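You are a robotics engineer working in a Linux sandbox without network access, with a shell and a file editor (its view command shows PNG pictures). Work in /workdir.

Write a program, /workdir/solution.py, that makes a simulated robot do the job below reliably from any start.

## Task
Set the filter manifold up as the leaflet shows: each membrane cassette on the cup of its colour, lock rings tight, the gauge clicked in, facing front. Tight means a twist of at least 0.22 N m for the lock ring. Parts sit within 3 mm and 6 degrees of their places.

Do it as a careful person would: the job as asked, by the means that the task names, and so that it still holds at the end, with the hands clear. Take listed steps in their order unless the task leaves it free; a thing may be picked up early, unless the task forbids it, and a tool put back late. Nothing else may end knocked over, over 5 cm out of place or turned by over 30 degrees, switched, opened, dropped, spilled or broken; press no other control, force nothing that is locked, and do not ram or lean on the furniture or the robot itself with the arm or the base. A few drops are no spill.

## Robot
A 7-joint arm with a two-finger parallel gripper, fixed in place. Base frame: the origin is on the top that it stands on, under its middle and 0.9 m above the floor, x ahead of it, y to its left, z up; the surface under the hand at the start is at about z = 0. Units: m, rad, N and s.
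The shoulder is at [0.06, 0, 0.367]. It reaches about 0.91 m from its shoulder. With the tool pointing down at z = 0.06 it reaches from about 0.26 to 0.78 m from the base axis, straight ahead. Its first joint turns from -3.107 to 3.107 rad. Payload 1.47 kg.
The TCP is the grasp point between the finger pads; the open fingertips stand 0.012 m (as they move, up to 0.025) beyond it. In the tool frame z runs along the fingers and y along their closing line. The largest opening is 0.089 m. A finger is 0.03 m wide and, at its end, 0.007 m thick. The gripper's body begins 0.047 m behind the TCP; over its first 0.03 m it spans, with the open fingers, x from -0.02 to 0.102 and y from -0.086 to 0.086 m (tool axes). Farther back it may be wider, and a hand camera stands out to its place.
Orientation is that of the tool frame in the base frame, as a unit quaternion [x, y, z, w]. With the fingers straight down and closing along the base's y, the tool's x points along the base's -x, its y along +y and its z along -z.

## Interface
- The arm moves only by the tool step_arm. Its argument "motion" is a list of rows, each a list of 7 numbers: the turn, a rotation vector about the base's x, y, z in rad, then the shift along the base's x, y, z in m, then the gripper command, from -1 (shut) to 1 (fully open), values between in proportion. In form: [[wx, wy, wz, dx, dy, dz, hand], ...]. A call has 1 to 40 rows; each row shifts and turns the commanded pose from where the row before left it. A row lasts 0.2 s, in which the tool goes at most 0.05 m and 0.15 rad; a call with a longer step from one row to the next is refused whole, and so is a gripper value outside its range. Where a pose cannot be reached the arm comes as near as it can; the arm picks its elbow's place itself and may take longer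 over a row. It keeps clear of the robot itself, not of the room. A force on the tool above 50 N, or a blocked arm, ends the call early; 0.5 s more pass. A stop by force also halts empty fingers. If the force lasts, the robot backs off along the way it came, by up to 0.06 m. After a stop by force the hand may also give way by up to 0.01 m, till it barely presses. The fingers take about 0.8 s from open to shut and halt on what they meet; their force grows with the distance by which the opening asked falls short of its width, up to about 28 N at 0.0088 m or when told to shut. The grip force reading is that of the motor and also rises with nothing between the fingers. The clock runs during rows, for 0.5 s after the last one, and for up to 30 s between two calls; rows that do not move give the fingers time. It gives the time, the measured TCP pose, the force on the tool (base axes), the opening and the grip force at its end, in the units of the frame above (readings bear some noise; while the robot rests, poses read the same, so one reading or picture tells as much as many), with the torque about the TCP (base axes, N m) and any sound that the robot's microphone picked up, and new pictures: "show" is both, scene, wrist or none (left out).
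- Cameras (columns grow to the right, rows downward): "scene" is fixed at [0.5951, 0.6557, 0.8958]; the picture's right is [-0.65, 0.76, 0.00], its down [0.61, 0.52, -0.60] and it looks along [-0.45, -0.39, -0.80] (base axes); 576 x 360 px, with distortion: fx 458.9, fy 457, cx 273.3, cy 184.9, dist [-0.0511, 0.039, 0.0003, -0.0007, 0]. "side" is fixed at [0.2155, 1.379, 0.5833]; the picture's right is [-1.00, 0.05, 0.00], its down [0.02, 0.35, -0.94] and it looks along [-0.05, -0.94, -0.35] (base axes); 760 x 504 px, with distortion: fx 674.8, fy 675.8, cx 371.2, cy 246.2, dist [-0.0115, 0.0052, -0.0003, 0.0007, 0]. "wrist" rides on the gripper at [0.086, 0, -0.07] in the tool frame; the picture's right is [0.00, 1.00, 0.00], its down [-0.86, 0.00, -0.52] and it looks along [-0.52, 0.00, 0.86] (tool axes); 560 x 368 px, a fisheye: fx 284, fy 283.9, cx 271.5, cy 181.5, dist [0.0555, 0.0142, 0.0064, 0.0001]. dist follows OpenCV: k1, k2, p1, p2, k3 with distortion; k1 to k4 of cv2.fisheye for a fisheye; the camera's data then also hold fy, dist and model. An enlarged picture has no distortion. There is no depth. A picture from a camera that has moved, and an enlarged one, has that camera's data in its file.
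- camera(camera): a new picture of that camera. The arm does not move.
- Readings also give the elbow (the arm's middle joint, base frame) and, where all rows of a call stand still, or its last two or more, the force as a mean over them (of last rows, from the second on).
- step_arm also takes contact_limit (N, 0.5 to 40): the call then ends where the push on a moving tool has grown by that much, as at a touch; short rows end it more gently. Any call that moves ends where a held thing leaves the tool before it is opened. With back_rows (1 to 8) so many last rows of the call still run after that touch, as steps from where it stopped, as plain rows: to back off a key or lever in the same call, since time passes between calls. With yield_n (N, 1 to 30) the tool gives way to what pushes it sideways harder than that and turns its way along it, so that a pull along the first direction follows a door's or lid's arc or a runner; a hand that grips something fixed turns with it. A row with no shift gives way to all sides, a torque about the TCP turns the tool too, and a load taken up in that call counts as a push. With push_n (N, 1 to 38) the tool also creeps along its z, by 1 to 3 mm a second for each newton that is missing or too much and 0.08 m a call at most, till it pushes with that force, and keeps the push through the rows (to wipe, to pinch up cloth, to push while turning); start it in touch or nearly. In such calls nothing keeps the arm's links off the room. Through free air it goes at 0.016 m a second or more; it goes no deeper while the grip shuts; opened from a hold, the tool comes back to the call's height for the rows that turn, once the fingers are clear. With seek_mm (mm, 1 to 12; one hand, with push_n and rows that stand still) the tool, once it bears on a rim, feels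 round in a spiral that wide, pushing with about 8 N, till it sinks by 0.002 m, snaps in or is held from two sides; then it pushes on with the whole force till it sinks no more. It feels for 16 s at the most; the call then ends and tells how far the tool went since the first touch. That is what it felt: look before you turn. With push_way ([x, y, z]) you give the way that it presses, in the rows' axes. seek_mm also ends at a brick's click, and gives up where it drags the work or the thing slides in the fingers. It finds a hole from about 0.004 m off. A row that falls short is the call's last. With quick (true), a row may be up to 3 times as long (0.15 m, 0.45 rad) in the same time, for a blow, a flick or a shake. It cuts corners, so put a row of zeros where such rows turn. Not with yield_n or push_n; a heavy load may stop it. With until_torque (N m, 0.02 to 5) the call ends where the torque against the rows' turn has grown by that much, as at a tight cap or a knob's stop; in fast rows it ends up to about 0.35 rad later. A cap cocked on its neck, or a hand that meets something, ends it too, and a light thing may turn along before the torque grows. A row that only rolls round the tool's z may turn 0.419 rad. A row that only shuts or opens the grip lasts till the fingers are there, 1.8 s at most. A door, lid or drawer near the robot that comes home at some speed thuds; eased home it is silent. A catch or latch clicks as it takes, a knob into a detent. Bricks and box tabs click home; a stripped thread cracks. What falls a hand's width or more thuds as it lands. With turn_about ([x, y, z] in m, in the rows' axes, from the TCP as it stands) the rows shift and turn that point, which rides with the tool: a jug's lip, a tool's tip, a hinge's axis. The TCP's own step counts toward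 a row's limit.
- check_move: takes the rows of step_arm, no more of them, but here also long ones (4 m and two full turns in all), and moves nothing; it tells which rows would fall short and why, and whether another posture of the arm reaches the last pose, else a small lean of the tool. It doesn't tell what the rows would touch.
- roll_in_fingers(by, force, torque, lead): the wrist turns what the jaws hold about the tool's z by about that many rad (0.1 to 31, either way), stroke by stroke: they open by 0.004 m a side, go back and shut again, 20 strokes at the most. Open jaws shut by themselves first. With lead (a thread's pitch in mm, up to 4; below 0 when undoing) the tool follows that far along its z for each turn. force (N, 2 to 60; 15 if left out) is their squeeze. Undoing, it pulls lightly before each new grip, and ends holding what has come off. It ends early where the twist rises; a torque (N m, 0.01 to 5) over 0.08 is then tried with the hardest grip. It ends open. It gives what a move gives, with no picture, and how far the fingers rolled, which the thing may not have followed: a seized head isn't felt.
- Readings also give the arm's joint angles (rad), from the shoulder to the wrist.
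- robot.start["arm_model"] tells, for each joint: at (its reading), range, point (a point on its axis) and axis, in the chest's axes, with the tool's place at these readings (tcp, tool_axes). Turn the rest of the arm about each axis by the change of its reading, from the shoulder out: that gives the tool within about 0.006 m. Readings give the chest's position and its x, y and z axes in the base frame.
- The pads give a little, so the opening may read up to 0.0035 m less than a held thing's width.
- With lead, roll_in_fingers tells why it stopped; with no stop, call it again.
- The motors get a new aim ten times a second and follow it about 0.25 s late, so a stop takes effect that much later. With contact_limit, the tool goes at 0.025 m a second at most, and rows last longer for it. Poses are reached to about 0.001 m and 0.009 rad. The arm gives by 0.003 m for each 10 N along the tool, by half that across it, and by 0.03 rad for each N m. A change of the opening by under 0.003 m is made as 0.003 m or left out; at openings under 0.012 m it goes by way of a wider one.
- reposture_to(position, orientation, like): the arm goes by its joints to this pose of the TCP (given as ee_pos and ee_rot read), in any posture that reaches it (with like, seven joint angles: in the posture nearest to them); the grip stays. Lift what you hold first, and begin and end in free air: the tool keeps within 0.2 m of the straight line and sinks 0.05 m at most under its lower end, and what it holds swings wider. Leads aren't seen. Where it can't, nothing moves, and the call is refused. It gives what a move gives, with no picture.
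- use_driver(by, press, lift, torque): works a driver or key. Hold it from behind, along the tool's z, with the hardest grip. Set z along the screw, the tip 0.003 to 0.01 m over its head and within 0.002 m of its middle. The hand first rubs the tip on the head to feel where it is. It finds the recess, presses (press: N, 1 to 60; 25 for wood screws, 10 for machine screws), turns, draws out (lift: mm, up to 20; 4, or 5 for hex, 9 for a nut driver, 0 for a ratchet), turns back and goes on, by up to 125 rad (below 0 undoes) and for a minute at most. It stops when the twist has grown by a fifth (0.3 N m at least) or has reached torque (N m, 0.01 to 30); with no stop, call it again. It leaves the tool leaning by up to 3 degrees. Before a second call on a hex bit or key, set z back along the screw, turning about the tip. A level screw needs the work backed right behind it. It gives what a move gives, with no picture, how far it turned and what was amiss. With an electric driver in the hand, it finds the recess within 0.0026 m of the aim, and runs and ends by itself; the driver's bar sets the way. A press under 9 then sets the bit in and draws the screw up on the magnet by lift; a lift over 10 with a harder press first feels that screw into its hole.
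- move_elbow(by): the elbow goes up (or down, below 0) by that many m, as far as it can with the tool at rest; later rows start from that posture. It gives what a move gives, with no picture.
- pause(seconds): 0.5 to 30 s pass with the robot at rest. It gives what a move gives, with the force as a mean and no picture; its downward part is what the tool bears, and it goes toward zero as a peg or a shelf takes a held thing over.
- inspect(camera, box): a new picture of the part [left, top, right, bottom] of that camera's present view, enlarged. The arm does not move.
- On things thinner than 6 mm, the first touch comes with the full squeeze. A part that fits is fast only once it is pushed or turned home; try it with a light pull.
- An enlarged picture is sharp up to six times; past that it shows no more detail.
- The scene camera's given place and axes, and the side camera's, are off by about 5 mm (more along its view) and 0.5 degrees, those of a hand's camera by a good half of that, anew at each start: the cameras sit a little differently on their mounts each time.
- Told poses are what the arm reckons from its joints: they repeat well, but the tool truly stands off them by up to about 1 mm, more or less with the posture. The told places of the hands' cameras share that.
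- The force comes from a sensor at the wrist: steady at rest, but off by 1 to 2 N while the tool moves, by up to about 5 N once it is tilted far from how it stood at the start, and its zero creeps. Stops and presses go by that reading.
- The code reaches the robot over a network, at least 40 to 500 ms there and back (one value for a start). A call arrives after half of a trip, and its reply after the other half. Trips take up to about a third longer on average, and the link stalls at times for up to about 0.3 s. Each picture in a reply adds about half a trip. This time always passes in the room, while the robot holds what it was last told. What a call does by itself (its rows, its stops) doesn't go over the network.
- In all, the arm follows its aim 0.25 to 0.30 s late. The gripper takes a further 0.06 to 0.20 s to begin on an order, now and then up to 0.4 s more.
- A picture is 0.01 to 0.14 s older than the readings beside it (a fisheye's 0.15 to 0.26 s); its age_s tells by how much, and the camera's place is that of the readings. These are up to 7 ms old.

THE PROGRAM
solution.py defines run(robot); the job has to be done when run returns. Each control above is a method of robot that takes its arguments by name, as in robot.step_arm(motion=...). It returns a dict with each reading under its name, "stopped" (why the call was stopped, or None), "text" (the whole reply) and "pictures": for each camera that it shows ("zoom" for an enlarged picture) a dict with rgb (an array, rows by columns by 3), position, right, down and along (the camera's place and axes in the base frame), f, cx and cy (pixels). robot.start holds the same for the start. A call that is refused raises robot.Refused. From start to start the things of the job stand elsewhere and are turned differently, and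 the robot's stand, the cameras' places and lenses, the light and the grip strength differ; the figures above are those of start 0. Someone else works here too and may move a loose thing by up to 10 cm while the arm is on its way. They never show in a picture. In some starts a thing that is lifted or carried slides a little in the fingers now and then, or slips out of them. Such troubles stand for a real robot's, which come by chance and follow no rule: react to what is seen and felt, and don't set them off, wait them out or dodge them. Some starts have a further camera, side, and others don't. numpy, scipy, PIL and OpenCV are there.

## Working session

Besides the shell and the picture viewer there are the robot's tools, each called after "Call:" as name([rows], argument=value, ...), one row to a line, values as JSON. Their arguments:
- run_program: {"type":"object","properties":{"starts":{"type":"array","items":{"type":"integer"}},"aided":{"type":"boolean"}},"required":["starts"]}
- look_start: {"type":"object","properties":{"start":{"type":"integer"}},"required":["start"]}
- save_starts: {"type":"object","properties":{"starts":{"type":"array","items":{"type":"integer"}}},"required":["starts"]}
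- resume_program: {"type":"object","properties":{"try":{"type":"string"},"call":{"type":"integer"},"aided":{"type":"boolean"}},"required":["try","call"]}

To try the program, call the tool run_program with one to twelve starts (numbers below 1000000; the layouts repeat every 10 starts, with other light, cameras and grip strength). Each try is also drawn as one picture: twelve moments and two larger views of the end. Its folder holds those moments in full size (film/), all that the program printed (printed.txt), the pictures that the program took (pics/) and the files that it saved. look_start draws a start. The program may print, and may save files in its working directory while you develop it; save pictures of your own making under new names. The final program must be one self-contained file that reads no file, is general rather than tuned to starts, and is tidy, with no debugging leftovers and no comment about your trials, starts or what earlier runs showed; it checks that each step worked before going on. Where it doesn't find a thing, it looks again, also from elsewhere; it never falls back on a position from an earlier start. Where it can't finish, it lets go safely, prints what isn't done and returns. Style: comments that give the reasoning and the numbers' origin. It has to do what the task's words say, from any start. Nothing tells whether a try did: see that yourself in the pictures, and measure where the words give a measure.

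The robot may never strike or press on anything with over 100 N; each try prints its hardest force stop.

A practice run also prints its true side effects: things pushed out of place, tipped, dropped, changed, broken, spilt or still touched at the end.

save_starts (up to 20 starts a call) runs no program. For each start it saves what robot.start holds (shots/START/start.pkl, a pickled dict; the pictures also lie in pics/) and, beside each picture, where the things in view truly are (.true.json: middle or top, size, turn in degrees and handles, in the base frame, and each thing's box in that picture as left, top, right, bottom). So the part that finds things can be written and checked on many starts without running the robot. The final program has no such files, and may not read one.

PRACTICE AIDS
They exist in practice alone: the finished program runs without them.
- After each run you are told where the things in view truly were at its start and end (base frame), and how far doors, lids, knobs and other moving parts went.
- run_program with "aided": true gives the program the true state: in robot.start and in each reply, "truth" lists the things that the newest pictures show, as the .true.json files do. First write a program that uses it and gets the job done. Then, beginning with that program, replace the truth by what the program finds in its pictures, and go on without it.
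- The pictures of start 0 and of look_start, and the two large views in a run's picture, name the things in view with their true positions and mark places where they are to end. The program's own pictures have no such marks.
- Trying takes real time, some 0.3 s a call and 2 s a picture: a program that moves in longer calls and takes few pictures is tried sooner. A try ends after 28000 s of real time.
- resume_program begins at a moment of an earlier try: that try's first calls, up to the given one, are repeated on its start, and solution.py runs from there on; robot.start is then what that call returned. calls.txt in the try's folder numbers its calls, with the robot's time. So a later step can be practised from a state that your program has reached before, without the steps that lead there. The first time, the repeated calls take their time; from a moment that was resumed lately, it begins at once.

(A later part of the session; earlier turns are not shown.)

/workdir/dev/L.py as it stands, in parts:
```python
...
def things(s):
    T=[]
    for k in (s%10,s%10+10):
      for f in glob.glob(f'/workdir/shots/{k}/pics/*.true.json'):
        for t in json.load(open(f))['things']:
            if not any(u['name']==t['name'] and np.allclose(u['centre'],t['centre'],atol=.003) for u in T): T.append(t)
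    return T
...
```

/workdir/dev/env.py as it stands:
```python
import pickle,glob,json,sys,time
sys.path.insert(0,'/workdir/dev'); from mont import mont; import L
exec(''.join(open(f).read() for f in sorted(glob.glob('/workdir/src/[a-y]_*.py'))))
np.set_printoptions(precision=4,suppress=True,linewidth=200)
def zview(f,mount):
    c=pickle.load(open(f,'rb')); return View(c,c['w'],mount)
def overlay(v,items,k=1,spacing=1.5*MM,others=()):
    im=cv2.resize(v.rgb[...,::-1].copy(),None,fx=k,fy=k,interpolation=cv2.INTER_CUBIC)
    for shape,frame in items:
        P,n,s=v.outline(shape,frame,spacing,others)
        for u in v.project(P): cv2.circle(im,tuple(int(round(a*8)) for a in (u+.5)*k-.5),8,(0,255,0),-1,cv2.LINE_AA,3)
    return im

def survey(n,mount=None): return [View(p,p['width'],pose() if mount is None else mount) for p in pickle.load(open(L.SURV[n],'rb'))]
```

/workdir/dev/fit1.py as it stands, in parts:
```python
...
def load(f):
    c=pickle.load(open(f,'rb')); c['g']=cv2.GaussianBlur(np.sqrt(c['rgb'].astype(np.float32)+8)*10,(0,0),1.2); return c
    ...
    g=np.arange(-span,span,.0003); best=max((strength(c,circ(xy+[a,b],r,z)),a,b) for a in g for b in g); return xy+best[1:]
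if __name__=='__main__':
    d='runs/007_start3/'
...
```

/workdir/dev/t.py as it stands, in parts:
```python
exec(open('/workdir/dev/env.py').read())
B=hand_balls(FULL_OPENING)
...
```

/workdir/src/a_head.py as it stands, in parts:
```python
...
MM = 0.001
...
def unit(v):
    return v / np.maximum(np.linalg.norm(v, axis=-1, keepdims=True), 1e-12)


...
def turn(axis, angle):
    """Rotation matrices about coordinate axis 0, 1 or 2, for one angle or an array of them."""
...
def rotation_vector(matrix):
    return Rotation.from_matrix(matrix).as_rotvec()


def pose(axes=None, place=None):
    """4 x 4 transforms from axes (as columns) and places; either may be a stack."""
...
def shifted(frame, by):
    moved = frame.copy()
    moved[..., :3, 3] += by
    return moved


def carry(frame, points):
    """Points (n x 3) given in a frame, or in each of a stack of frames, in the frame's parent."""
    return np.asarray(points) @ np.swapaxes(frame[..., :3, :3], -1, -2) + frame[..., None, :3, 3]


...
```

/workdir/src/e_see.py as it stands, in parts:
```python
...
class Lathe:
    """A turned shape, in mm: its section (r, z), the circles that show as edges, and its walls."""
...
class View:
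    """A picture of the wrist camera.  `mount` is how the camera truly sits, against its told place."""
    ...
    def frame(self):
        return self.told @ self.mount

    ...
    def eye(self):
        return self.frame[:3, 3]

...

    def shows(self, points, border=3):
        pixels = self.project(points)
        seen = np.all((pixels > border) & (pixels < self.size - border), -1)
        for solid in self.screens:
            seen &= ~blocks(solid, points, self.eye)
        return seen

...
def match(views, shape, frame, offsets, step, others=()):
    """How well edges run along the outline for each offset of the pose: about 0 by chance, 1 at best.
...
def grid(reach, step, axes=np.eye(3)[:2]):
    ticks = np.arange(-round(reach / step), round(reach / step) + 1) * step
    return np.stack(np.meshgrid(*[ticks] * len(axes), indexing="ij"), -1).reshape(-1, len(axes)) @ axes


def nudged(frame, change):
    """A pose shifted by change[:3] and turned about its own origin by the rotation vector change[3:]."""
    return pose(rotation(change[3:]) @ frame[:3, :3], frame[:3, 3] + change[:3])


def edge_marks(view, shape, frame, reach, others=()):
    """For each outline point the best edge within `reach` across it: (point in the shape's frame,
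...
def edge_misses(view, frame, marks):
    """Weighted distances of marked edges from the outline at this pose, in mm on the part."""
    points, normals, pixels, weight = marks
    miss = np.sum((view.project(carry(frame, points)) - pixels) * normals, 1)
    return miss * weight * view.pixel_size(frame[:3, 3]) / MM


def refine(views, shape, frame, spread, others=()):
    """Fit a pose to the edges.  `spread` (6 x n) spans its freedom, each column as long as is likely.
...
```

View /workdir/dev/v.png

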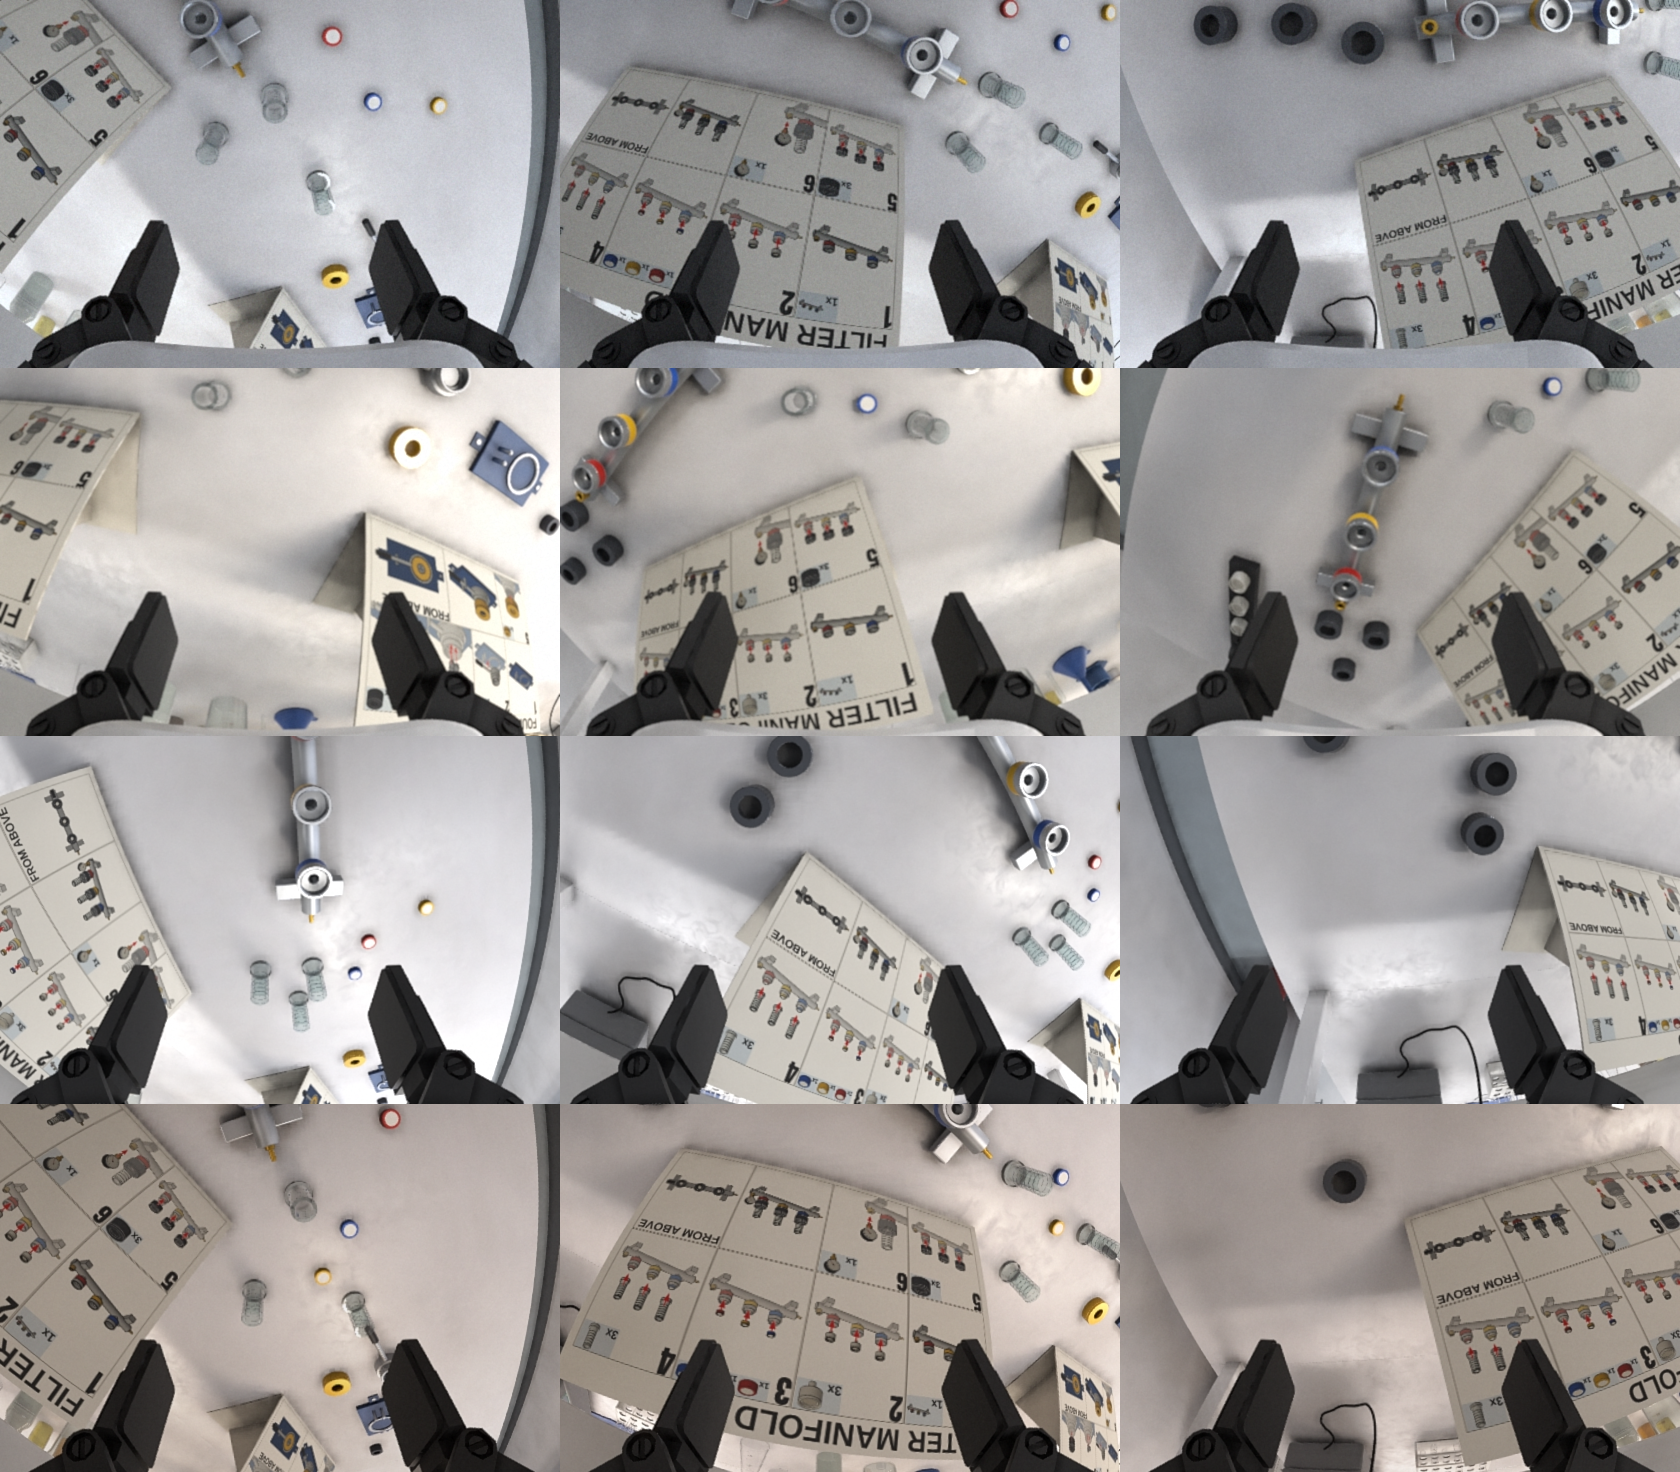

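```bash
cd /workdir
cat dev/cal.py dev/r.py
```

```text
exec(open('dev/env.py').read())
for p in pickle.load(open(L.SURV[0],'rb'))[:3]+[pickle.load(open(f'shots/{n}/start.pkl','rb')) for n in (1,2)]:
    if 'pictures' in p: p=dict(p['pictures']['wrist'],tool=pose(Rotation.from_quat(p['ee_rot']).as_matrix(),p['ee_pos']))
    d=np.linalg.inv(p['tool'])@View(p,.08,pose()).tool; print(d[:3,3],rotation_vector(d[:3,:3]))
mount=pose()
S=dict(cas=(CASSETTE_SHAPE,0),sup=(SUPPORT_SHAPE,.006),ring=(RING_SHAPE,0),fun=(FUNNEL_SHAPE,0),port=(PORT_SHAPE,0),cupY=(CUP_SHAPE,0),cupR=(CUP_SHAPE,0),cupB=(CUP_SHAPE,0))
V={n:[zview(f'runs/007_start3/{n}{k}.pkl',mount) for k in range(3)] for n in S}
mount[:]=nudged(pose(),np.load('dev/he3.npy')[:6])
F={}
for n,(shape,z) in S.items():
    P=pickle.load(open(f'runs/007_start3/{n}0.pkl','rb'))['P']; fr=pose(place=[P[0],P[1],z])
    for reach,step in((.012,.0015),(.002,.0005)):
        o=grid(reach,step); sc=match(V[n],shape,fr,o,step); fr=shifted(fr,o[sc.argmax()])
    F[n]=fr
for it in range(4):
    M={n:[edge_marks(v,S[n][0],F[n],.0007) for v in V[n]] for n in S}; m0=mount.copy()
    def res(x):
        mount[:]=m0@nudged(pose(),x[:6]*[1,1,1,3,3,3]*MM)
        return np.concatenate([edge_misses(v,shifted(F[n],x[6+3*i:9+3*i]*MM),m) for i,n in enumerate(S) for v,m in zip(V[n],M[n])]+[x*.02])
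    x=least_squares(res,np.zeros(6+3*len(S)),loss='cauchy',f_scale=.15).x; r=res(x)
    for i,n in enumerate(S): F[n]=shifted(F[n],x[6+3*i:9+3*i]*MM)
    print(np.median(abs(r)))
print(mount[:3,3],rotation_vector(mount[:3,:3]))
for n in S:
    print(n,F[n][:3,3]*1000,[(refine([v],S[n][0],F[n],np.eye(6)[:,:3]*.003)[0][:3,3]-F[n][:3,3]).round(5)*1000 for v in V[n]])
    la=S[n][0][0]; M=[edge_marks(v,S[n][0],F[n],.0008) for v in V[n]]
    for r,z in la.rims:
        def res(x):
            o=[]
            for v,m in zip(V[n],M):
                k=(abs(np.hypot(*m[0][:,:2].T)-r)<1e-6)&(abs(m[0][:,2]-z)<1e-6); p=m[0][k]*[1+x[0]*MM/r,1+x[0]*MM/r,1]+[0,0,x[1]*MM]
                o.append(edge_misses(v,F[n],(p,m[1][k],m[2][k],m[3][k])))
            return np.r_[np.concatenate(o),x*.1]
        s=least_squares(res,[0.,0],loss='cauchy',f_scale=.15); w=np.concatenate([m[3][(abs(np.hypot(*m[0][:,:2].T)-r)<1e-6)&(abs(m[0][:,2]-z)<1e-6)] for m in M])
        if len(w): print('    ',round(r*1000,1),round(z*1000,1),'-> %.2f %.2f'%(r*1000+s.x[0],z*1000+s.x[1]),'n',len(w),'w %.2f res %.2f'%(w.mean(),abs(s.fun).mean()/w.mean()))
def run(robot):
    arm=Arm(robot); eye=Eye(arm); out=[]
    arm.shift([0,0,max(0,.33-arm.tool[2,3])],step=.04)
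    B=hand_balls(FULL_OPENING); S=STAND+[box(pose(),(-3,-3,-1),(3,3,.08)),box(pose(),(.47,-.2,0),(.7,.3,.27))]
    T=dict(cupY=((.311,.081,.062),.035),port=((.323,-.061,.05),.025),ring=((.267,-.332,.016),.045),gauge=((.124,-.356,.04),.045),sup=((.141,-.299,.03),.035),fun=((.267,.452,.038),.05),cas=((.148,.362,.006),.025))
    for n,(P,rad) in T.items():
        P=np.array(P); az=np.arctan2(P[1],P[0]-.06)
        for spin,tilt,off in ((0,-.4,0),(1.5,-.3,.04),(-1.5,0.3,-.04),(0,.45,0),(1.5,.3,0),(-1.5,-.4,0))[:6 if n in('cupY','fun','gauge') else 4]:
            R=turn(2,az+np.pi+spin)@turn(1,np.pi+tilt)
            for d in (.11,.13,.16,.2):
                t=pose(R,P+R@([.086,off,-.07]*np.array([-1,1,-1])-(d+.06)*np.array([-.5175,0,.8557])))
                O=postures(t[None],B,S,arm.joints)
                if hand_gap(t[None],B,S)[0]>.01 and O and arm.travel(O[0][1][0],B,S,.12): break
            else: print('none',n,spin,tilt); continue
            before=arm.tool; v=eye.close(P,rad); arm.note(robot.pause(seconds=.5))
            f=lambda a:(a[:3,3]-t[:3,3])*1000
            if n in('cupY','ring'): print(n,d,'before',f(before).round(1),'after',f(arm.tool).round(1),'cam',f(v.tool).round(1),'rot',(rotation_vector(arm.tool[:3,:3]@t[:3,:3].T)*1000).round(1),(rotation_vector(v.tool[:3,:3]@t[:3,:3].T)*1000).round(1))
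            out.append(dict(name=n,P=P,pic=dict(rgb=v.rgb,right=v.told[:3,0],down=v.told[:3,1],along=v.told[:3,2],position=v.told[:3,3],f=v.focal[0],cx=v.centre[0],cy=v.centre[1]),w=arm.width,tool=arm.tool))
    for k in range(6):
        arm.shift([.0004,0,0],rest=1); b=arm.tool; v=eye.wide(); arm.note(robot.pause(seconds=.5)); t=arm.aim
        print('before',f(b).round(1),'after',f(arm.tool).round(1),'cam',f(v.tool).round(1))
    pickle.dump(out,open('cal.pkl','wb'))
```

```bash
cd /workdir && cat > src/f_parts.py <<'E'


# ---------------------------------------------------------------------------------------------
# The parts, measured in enlarged pictures.  Each has its origin under its foot and z up its axis.
# ---------------------------------------------------------------------------------------------
SUPPORT_SHAPE = [Lathe([(0, 0), (5, 0), (5, 14), (16, 14), (16, 34), (14, 34), (12.8, 32.8), (12.8, 30), (0, 30)],
                       [(16, 34), (13.9, 34), (12.85, 32.8), (12.9, 29.6), (16, 14.5), (5, 0)], [(16, 14, 34), (5, 0, 14)])]
CASSETTE_SHAPE = [Lathe([(0, 0), (12.5, 0), (12.5, 10.3), (11.8, 11), (0, 11)],
                        [(9.1, 11.1), (12.5, 10.2), (12.5, 0)], [(12.5, 0, 10)])]
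FUNNEL_SHAPE = [Lathe(None, [(14.6, z) for z in np.arange(27.7, 74, 9)] + [(18.5, 1), (18.5, 9)], [(14.4, 10, 75)])]
RING_SHAPE = [Lathe([(22, 0), (26, 0), (26, 30), (25, 31), (15.2, 31), (15.2, 25), (22, 25)],
                    [(26, 30), (15.2, 30.5), (26, 0), (21.4, 1)], [(26, 0, 30)])]
GAUGE_SHAPE = [Lathe([(0, 0), (4, 0), (4, 12), (8, 12), (8, 24), (0, 24)], [(4, 0), (8, 12)], [(4, 0, 12), (8, 12, 23)]),
               Lathe([(0, 0), (20, 0), (20, 20), (0, 20)], [(20, 0.7), (20, 19.3), (17.5, 20)], [(20, 0, 20)],
                     pose(turn(0, np.pi / 2), [0, 10 * MM, 43 * MM]))]
CUP_SHAPE = [Lathe([(0, 47), (21, 47), (21, 75), (18, 75), (16.5, 73.3), (16.5, 62.7), (7, 62.7), (5.6, 61), (5.6, 50), (0, 50)],
                   [(21.1, 74.5), (18, 74.9), (16.5, 73.3), (6.95, 62.85), (5.5, 61.2), (21.2, 61.2), (21.2, 47.4)], [(21.2, 48, 74)])]
PORT_SHAPE = [Lathe([(4.2, 38), (9, 38), (9, 54), (5.7, 54), (4.2, 52.5)], [(9, 53.5), (5.6, 54), (4.4, 52.6)], [(9, 42, 53)])]
E
cat > dev/cal2.py <<'E'
exec(open('/workdir/dev/env.py').read())
mount=pose()
D=pickle.load(open('runs/023_start3/cal.pkl','rb'))
S=dict(cas=(CASSETTE_SHAPE,0,0),sup=(SUPPORT_SHAPE,.006,0),ring=(RING_SHAPE,0,0),fun=(FUNNEL_SHAPE,0,0),port=(PORT_SHAPE,0,0),cupY=(CUP_SHAPE,0,0),gauge=(GAUGE_SHAPE,.008,-106))
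V={n:[View(d['pic'],d['w'],mount) for d in D if d['name']==n] for n in S}
F={n:pose(turn(2,np.radians(S[n][2])),[*[d['P'] for d in D if d['name']==n][0][:2],S[n][1]]) for n in S}
def solo(v,shape,fr):
    for reach,step in((.009,.0015),(.002,.0005)):
        o=grid(reach,step,v.frame[:3,:2].T); sc=match([v],shape,fr,o,step); fr=shifted(fr,o[sc.argmax()])
    return refine([v],shape,fr,np.eye(6)[:,:3]*.003)
def bundle(names,its=3,first=True):
    own={n:[solo(v,S[n][0],F[n])[0] for v in V[n]] for n in names} if first else {n:[F[n]]*len(V[n]) for n in names}
    for it in range(its):
        M={n:[edge_marks(v,S[n][0],f,.0007) for v,f in zip(V[n],own[n])] for n in names}
        def res(x):
            mount[:]=nudged(pose(),x[:6]*[2.5,2.5,2.5,5,5,5]*MM)
            return np.concatenate([edge_misses(v,shifted(F[n],x[6+3*i:9+3*i]*MM),m) for i,n in enumerate(names) for v,m in zip(V[n],M[n])])
        x=least_squares(lambda x:np.r_[res(x),x[:6]*1.,x[6:]*.01],np.zeros(6+3*len(names)),loss='soft_l1',f_scale=.2).x; r=res(x)
        for i,n in enumerate(names): F[n]=shifted(F[n],x[6+3*i:9+3*i]*MM); own[n]=[F[n]]*len(V[n])
        print(names,np.median(abs(r)).round(3),mount[:3,3]*1000,rotation_vector(mount[:3,:3])*1000)
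if __name__=='__main__':
  for names in (['cupY'],['sup'],['cas'],['cupY','sup','cas','ring']):
    mount[:]=pose(); bundle(names)
  np.save('dev/he3b.npy',mount)
  for n in S:
    R=[solo(v,S[n][0],F[n]) for v in V[n]]; P=np.array([r[0][:3,3] for r in R])*1000
    print(n,np.median(P,0).round(1),(P-np.median(P,0)).round(1).tolist(),[round(r[1],2) for r in R])
    F[n][:3,3]=np.median(P,0)/1000
  pickle.dump(F,open('dev/F3.pkl','wb'))
  ims=[cv2.resize(overlay(v,[(S[n][0],F[n])]),(400,400)) for n in ('cupY','fun','gauge','sup','ring') for v in V[n][:4]]
  cv2.imwrite('dev/v.png',np.vstack([np.hstack((ims+[ims[0]*0]*5)[i:i+5]) for i in range(0,len(ims),5)]))
E
python3 dev/cal2.py
```

```text
['cupY'] 0.095 [ 0.1644 -1.2271  1.2493] [-0.8333  9.7008 -8.1464]
['cupY'] 0.091 [ 0.0222 -1.2935  1.2258] [-1.2917 10.5248 -8.3913]
['cupY'] 0.09 [ 0.027  -1.2793  1.2154] [-1.2226 10.5004 -8.4276]
['sup'] 0.106 [ 0.6022 -1.4953  2.4862] [-0.4719  7.0318 -1.9372]
['sup'] 0.105 [ 0.5183 -1.5206  2.4822] [-0.6182  7.4565 -2.0462]
['sup'] 0.105 [ 0.5138 -1.5198  2.4856] [-0.6111  7.4806 -2.0474]
['cas'] 0.061 [ 1.6523 -1.8078  1.3322] [-1.9853  0.6979 -1.2189]
['cas'] 0.063 [ 1.6418 -1.8085  1.3486] [-1.9692  0.7424 -1.1628]
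['cas'] 0.062 [ 1.6415 -1.8089  1.347 ] [-1.9715  0.7438 -1.1674]
['cupY', 'sup', 'cas', 'ring'] 0.118 [ 1.1313 -0.8324  1.6536] [ 2.5407  3.9799 -4.6068]
['cupY', 'sup', 'cas', 'ring'] 0.119 [ 1.1293 -0.8711  1.6461] [ 2.283   3.9657 -4.8046]
['cupY', 'sup', 'cas', 'ring'] 0.12 [ 1.1225 -0.8723  1.6452] [ 2.2769  4.0012 -4.8089]
cas [149.2 361.4  -0.4] [[0.0, -0.0, 0.1], [1.1, -0.3, -0.5], [-0.3, 0.0, 0.2], [-0.0, 0.2, -0.1]] [np.float64(0.98), np.float64(0.99), np.float64(0.99), np.float64(0.93)]
sup [ 141.9 -300.2    6.8] [[0.2, 0.3, -0.6], [0.1, 0.1, 0.2], [-0.1, -0.1, 0.0], [-0.2, -0.2, -0.0]] [np.float64(0.86), np.float64(0.86), np.float64(0.87), np.float64(0.85)]
ring [ 268.4 -333.5    0.3] [[0.1, -0.2, 0.0], [-0.1, 0.2, -0.0]] [np.float64(0.72), np.float64(0.76)]
fun [267.9 452.4  -1.1] [[0.1, 0.3, 0.9], [1.9, 2.7, 1.3], [-0.5, -0.3, -1.1], [-0.1, -0.6, -0.9]] [np.float64(0.5), np.float64(0.38), np.float64(0.48), np.float64(0.56)]
port [323.  -60.8  -0.6] [[0.0, 0.0, 0.0]] [np.float64(0.93)]
cupY [311.3  81.1   0.1] [[-0.0, -0.4, -0.2], [0.2, 0.0, 0.1], [0.1, -0.2, 0.0], [0.0, 0.2, 0.8], [-0.2, 0.4, -0.1]] [np.float64(0.86), np.float64(0.8), np.float64(0.89), np.float64(0.8), np.float64(0.8)]
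gauge [ 125.1 -357.4    8.4] [[-0.0, 0.3, -0.6], [-0.5, 0.2, -0.7], [-0.5, -0.7, 0.6], [0.8, -0.5, 1.2], [0.0, 0.3, 0.5], [0.1, -0.2, -0.5]] [np.float64(0.72), np.float64(0.83), np.float64(0.6), np.float64(0.55), np.float64(0.73), np.float64(0.58)]
```

View /workdir/dev/v.png

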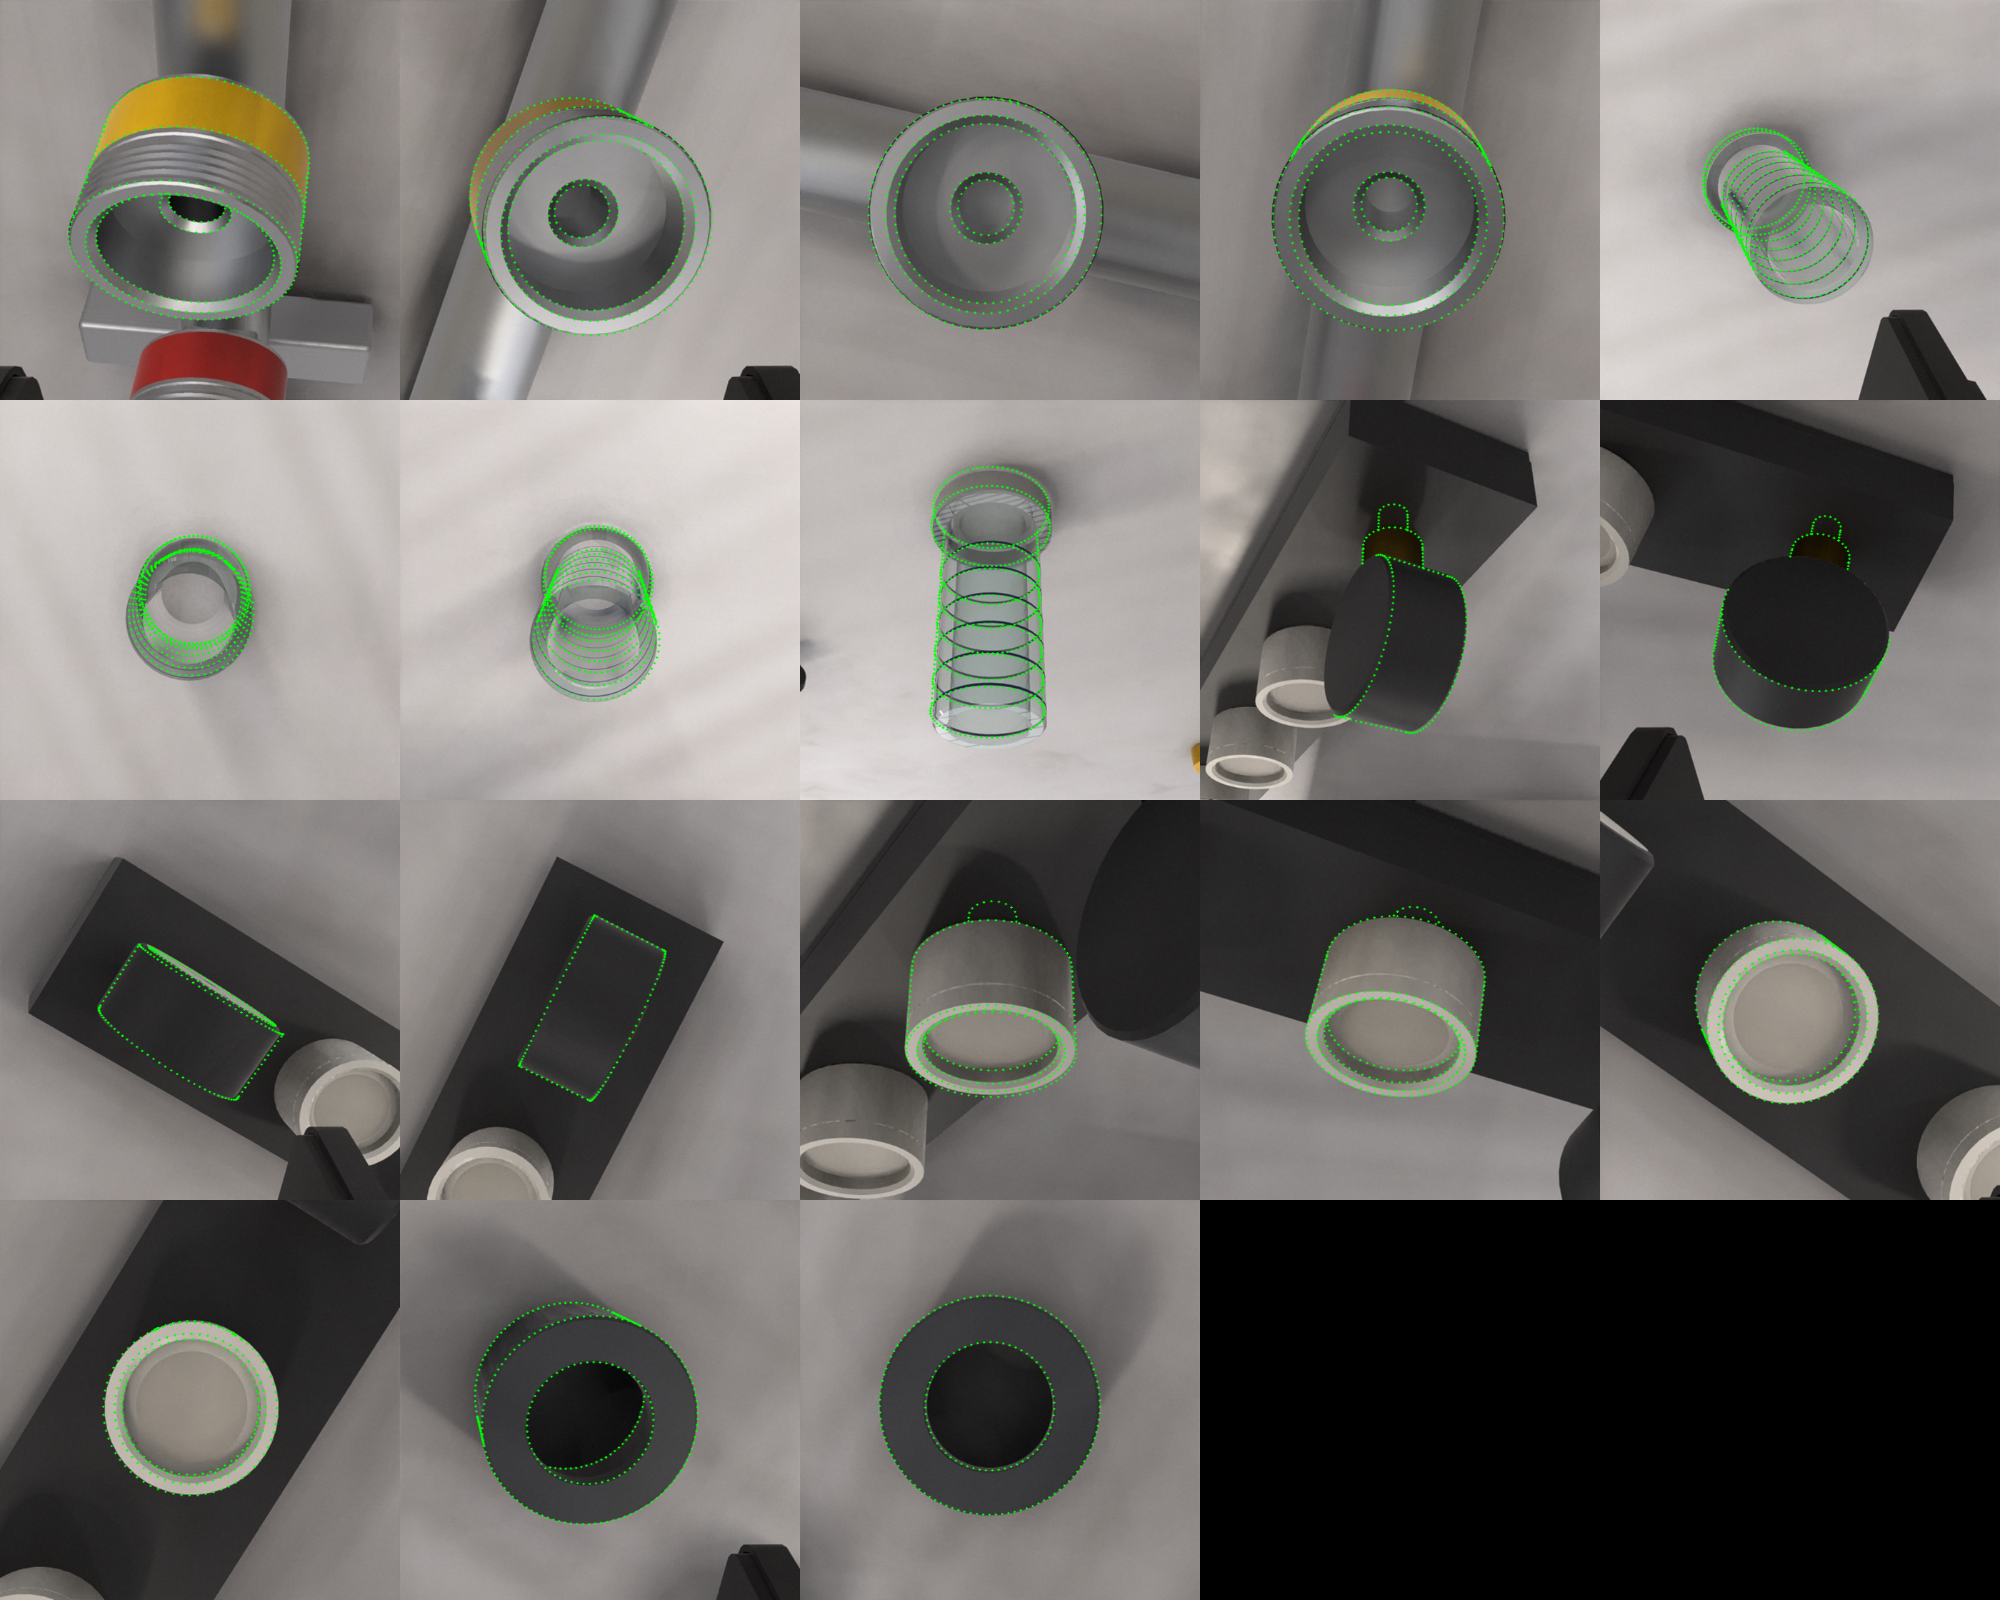

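```bash
cd /workdir
python3 - <<'E'
p='/workdir/src/e_see.py'; s=open(p).read()
s=s.replace('''    def shows(self, points, border=3):''','''    def rays(self, pixels):
        """Directions, in the base frame, of pixels of a wide picture."""
        flat = (pixels - self.centre) / self.focal
        angle = bent = np.linalg.norm(flat, axis=-1, keepdims=True)
        for _ in range(12):
            angle = (angle + bent / np.polyval([*self.fisheye[::-1], 1], angle ** 2)) / 2
        return np.c_[unit(flat) * np.sin(angle), np.cos(angle)] @ self.frame[:3, :3].T

    def shows(self, points, border=3):''')
open(p,'w').write(s)
E
cat > dev/t.py <<'E'
exec(open('/workdir/dev/env.py').read())
import itertools
def triangulate(views):
    sift, matcher, spots = cv2.SIFT_create(contrastThreshold=0.02), cv2.BFMatcher(), []
    for view in views:
        keys, marks = sift.detectAndCompute(cv2.cvtColor(view.rgb, cv2.COLOR_RGB2GRAY), None)
        rays = view.rays(np.array([key.pt for key in keys]))
        free = view.shows(view.eye + 0.2 * rays)
        spots.append((view.eye, rays[free], marks[free]))
    points = []
    for (eye_a, rays_a, marks_a), (eye_b, rays_b, marks_b) in itertools.combinations(spots, 2):
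        pairs = [(m.queryIdx, m.trainIdx) for m, n in matcher.knnMatch(marks_a, marks_b, k=2) if m.distance < 0.8 * n.distance]
        if not pairs: continue
        a, b = rays_a[[p[0] for p in pairs]], rays_b[[p[1] for p in pairs]]
        normal, base = np.cross(a, b), eye_b - eye_a
        sine = np.linalg.norm(normal, axis=1) + 1e-9
        depth = np.sum(np.cross(base, b) * normal, 1) / sine ** 2
        good = (sine > 0.2) & (np.abs(normal @ base) / sine < 5 * MM) & (depth > 0.08) & (depth < 0.8)
        points.append((eye_a + depth[:, None] * a)[good])
    return np.concatenate(points)
import matplotlib; matplotlib.use('Agg'); import matplotlib.pyplot as plt
fig,ax=plt.subplots(4,5,figsize=(20,14)); ax=ax.ravel()
for n in range(10):
    t=time.time(); P=triangulate(survey(n)); P=P[(P[:,2]>-.02)&(P[:,2]<.4)]
    l=[t for t in L.things(n) if t['name']=='filter manifold leaflet']
    ax[n].scatter(P[:,0],P[:,1],c=P[:,2],s=4,vmin=0,vmax=.3); ax[n].set_aspect(1); ax[n].set_xlim(-.2,1); ax[n].set_ylim(-.6,.9)
    if l:
        F=pose(turn(2,np.radians(l[0]['yaw'])),[*l[0]['centre'][:2],0]); Q=carry(np.linalg.inv(F),P); k=(abs(Q[:,0])<.25)&(abs(Q[:,1])<.15)&(Q[:,2]>.02)
        ax[10+n].scatter(Q[k,1],Q[k,2],s=4); ax[10+n].set_aspect(1); ax[10+n].grid(); print(n,k.sum(),Q[k,0].min(),Q[k,0].max(),np.polyfit(Q[k,2],Q[k,1],1),time.time()-t)
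plt.tight_layout(); plt.savefig('dev/v.png',dpi=80)
E
python3 dev/t.py
```

```text
Traceback (most recent call last):
  File "/workdir/dev/t.py", line 21, in <module>
    import matplotlib; matplotlib.use('Agg'); import matplotlib.pyplot as plt
    ^^^^^^^^^^^^^^^^^
ModuleNotFoundError: No module named 'matplotlib'
```

View /workdir/dev/v.png

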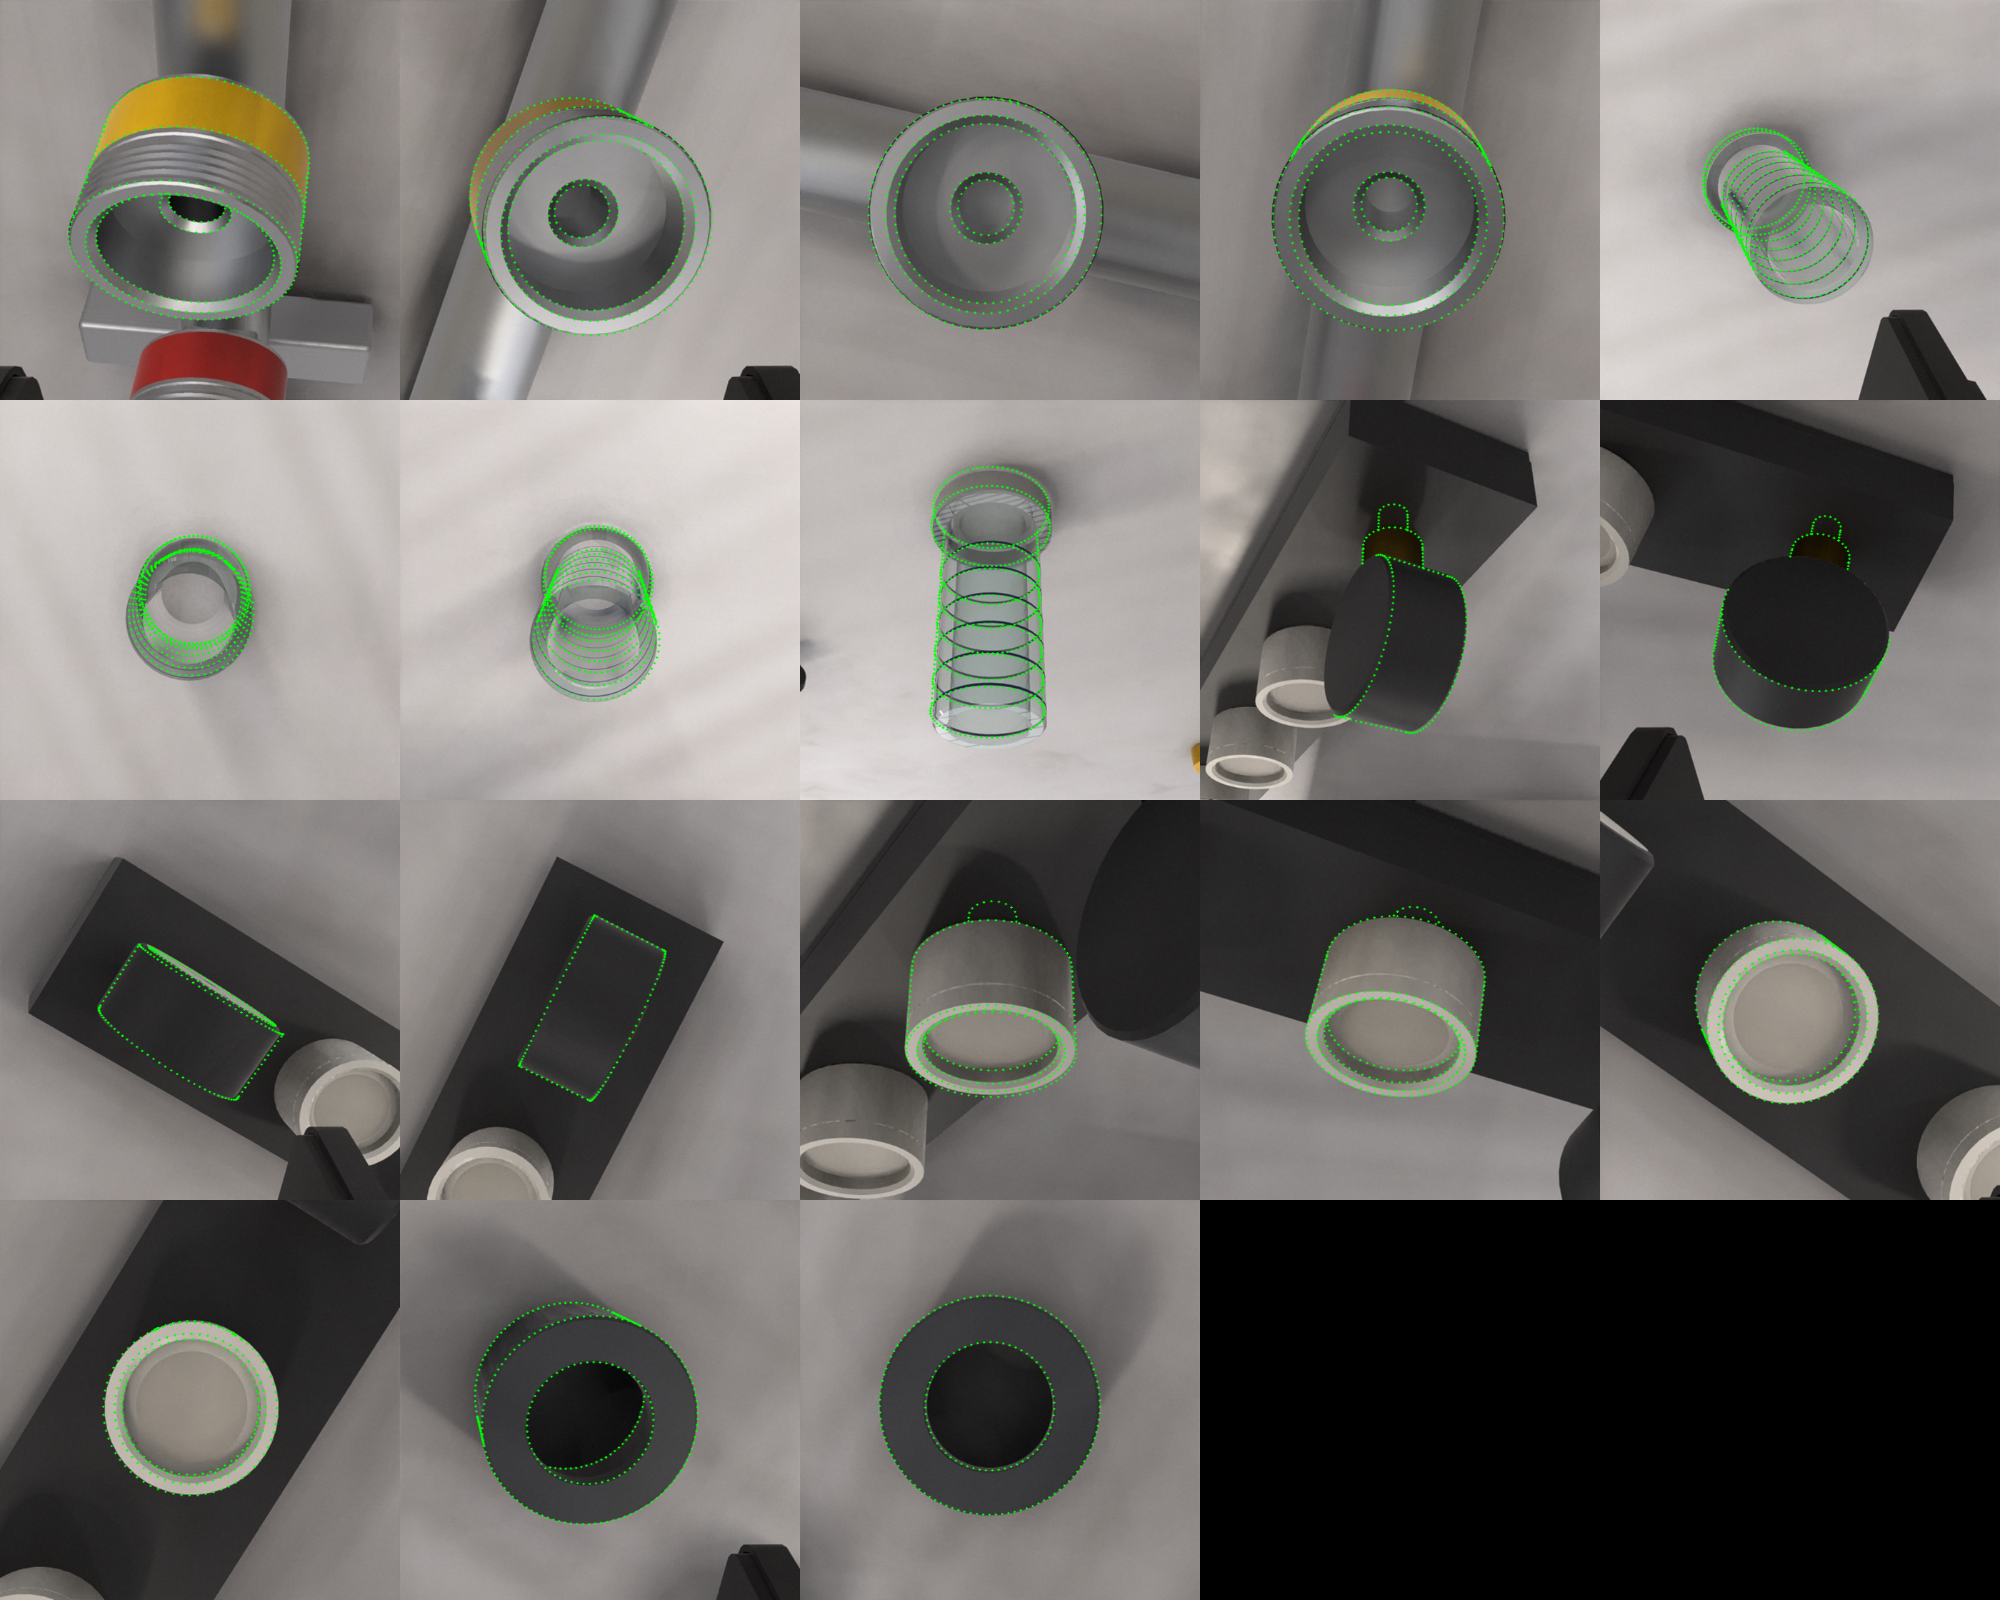

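```bash
cd /workdir && python3 - <<'E'
s=open('dev/t.py').read()
s=s[:s.index('import matplotlib')]+'''
ims=[]
for n in range(10):
    t=time.time(); P=triangulate(survey(n)); P=P[(P[:,2]>-.02)&(P[:,2]<.4)]
    l=[t for t in L.things(n) if t['name']=='filter manifold leaflet']
    im=np.full((375,300,3),255,np.uint8)
    for p in P: cv2.circle(im,(int((p[0]+.2)*250),int((.9-p[1])*250)),1,(int(255-p[2]*800),0,int(p[2]*800)) if p[2]>.02 else (200,200,200),-1)
    ims.append(im)
    if l:
        F=pose(turn(2,np.radians(l[0]['yaw'])),[*l[0]['centre'][:2],0]); Q=carry(np.linalg.inv(F),P); k=(abs(Q[:,0])<.25)&(abs(Q[:,1])<.15)&(Q[:,2]>.02)
        c=np.polyfit(Q[k,2],Q[k,1],1); k&=abs(np.polyval(c,Q[:,2])-Q[:,1])<.012; c=np.polyfit(Q[k,2],Q[k,1],1)
        print(n,k.sum(),Q[k,0].min().round(3),Q[k,0].max().round(3),Q[k,2].max().round(3),c,round(time.time()-t,1))
cv2.imwrite('dev/v.png',np.vstack([np.hstack(ims[:5]),np.hstack(ims[5:])]))
'''
open('dev/t.py','w').write(s)
E
python3 dev/t.py
```

```text
0 334 -0.218 0.203 0.26 [ 0.5627 -0.0957] 1.1
1 737 -0.201 0.199 0.242 [ 0.4476 -0.0815] 1.1
2 489 -0.207 0.191 0.251 [ 0.5536 -0.0948] 1.0
3 984 -0.221 0.197 0.252 [ 0.5369 -0.0914] 1.6
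4 81 -0.114 0.205 0.256 [ 0.3767 -0.0885] 1.1
5 398 -0.155 0.203 0.234 [ 0.503  -0.0906] 1.1
6 360 -0.211 0.197 0.266 [ 0.4643 -0.087 ] 1.3
7 603 -0.21 0.2 0.242 [ 0.5717 -0.0967] 1.6
8 480 -0.197 0.208 0.186 [ 0.615  -0.0936] 1.0
```

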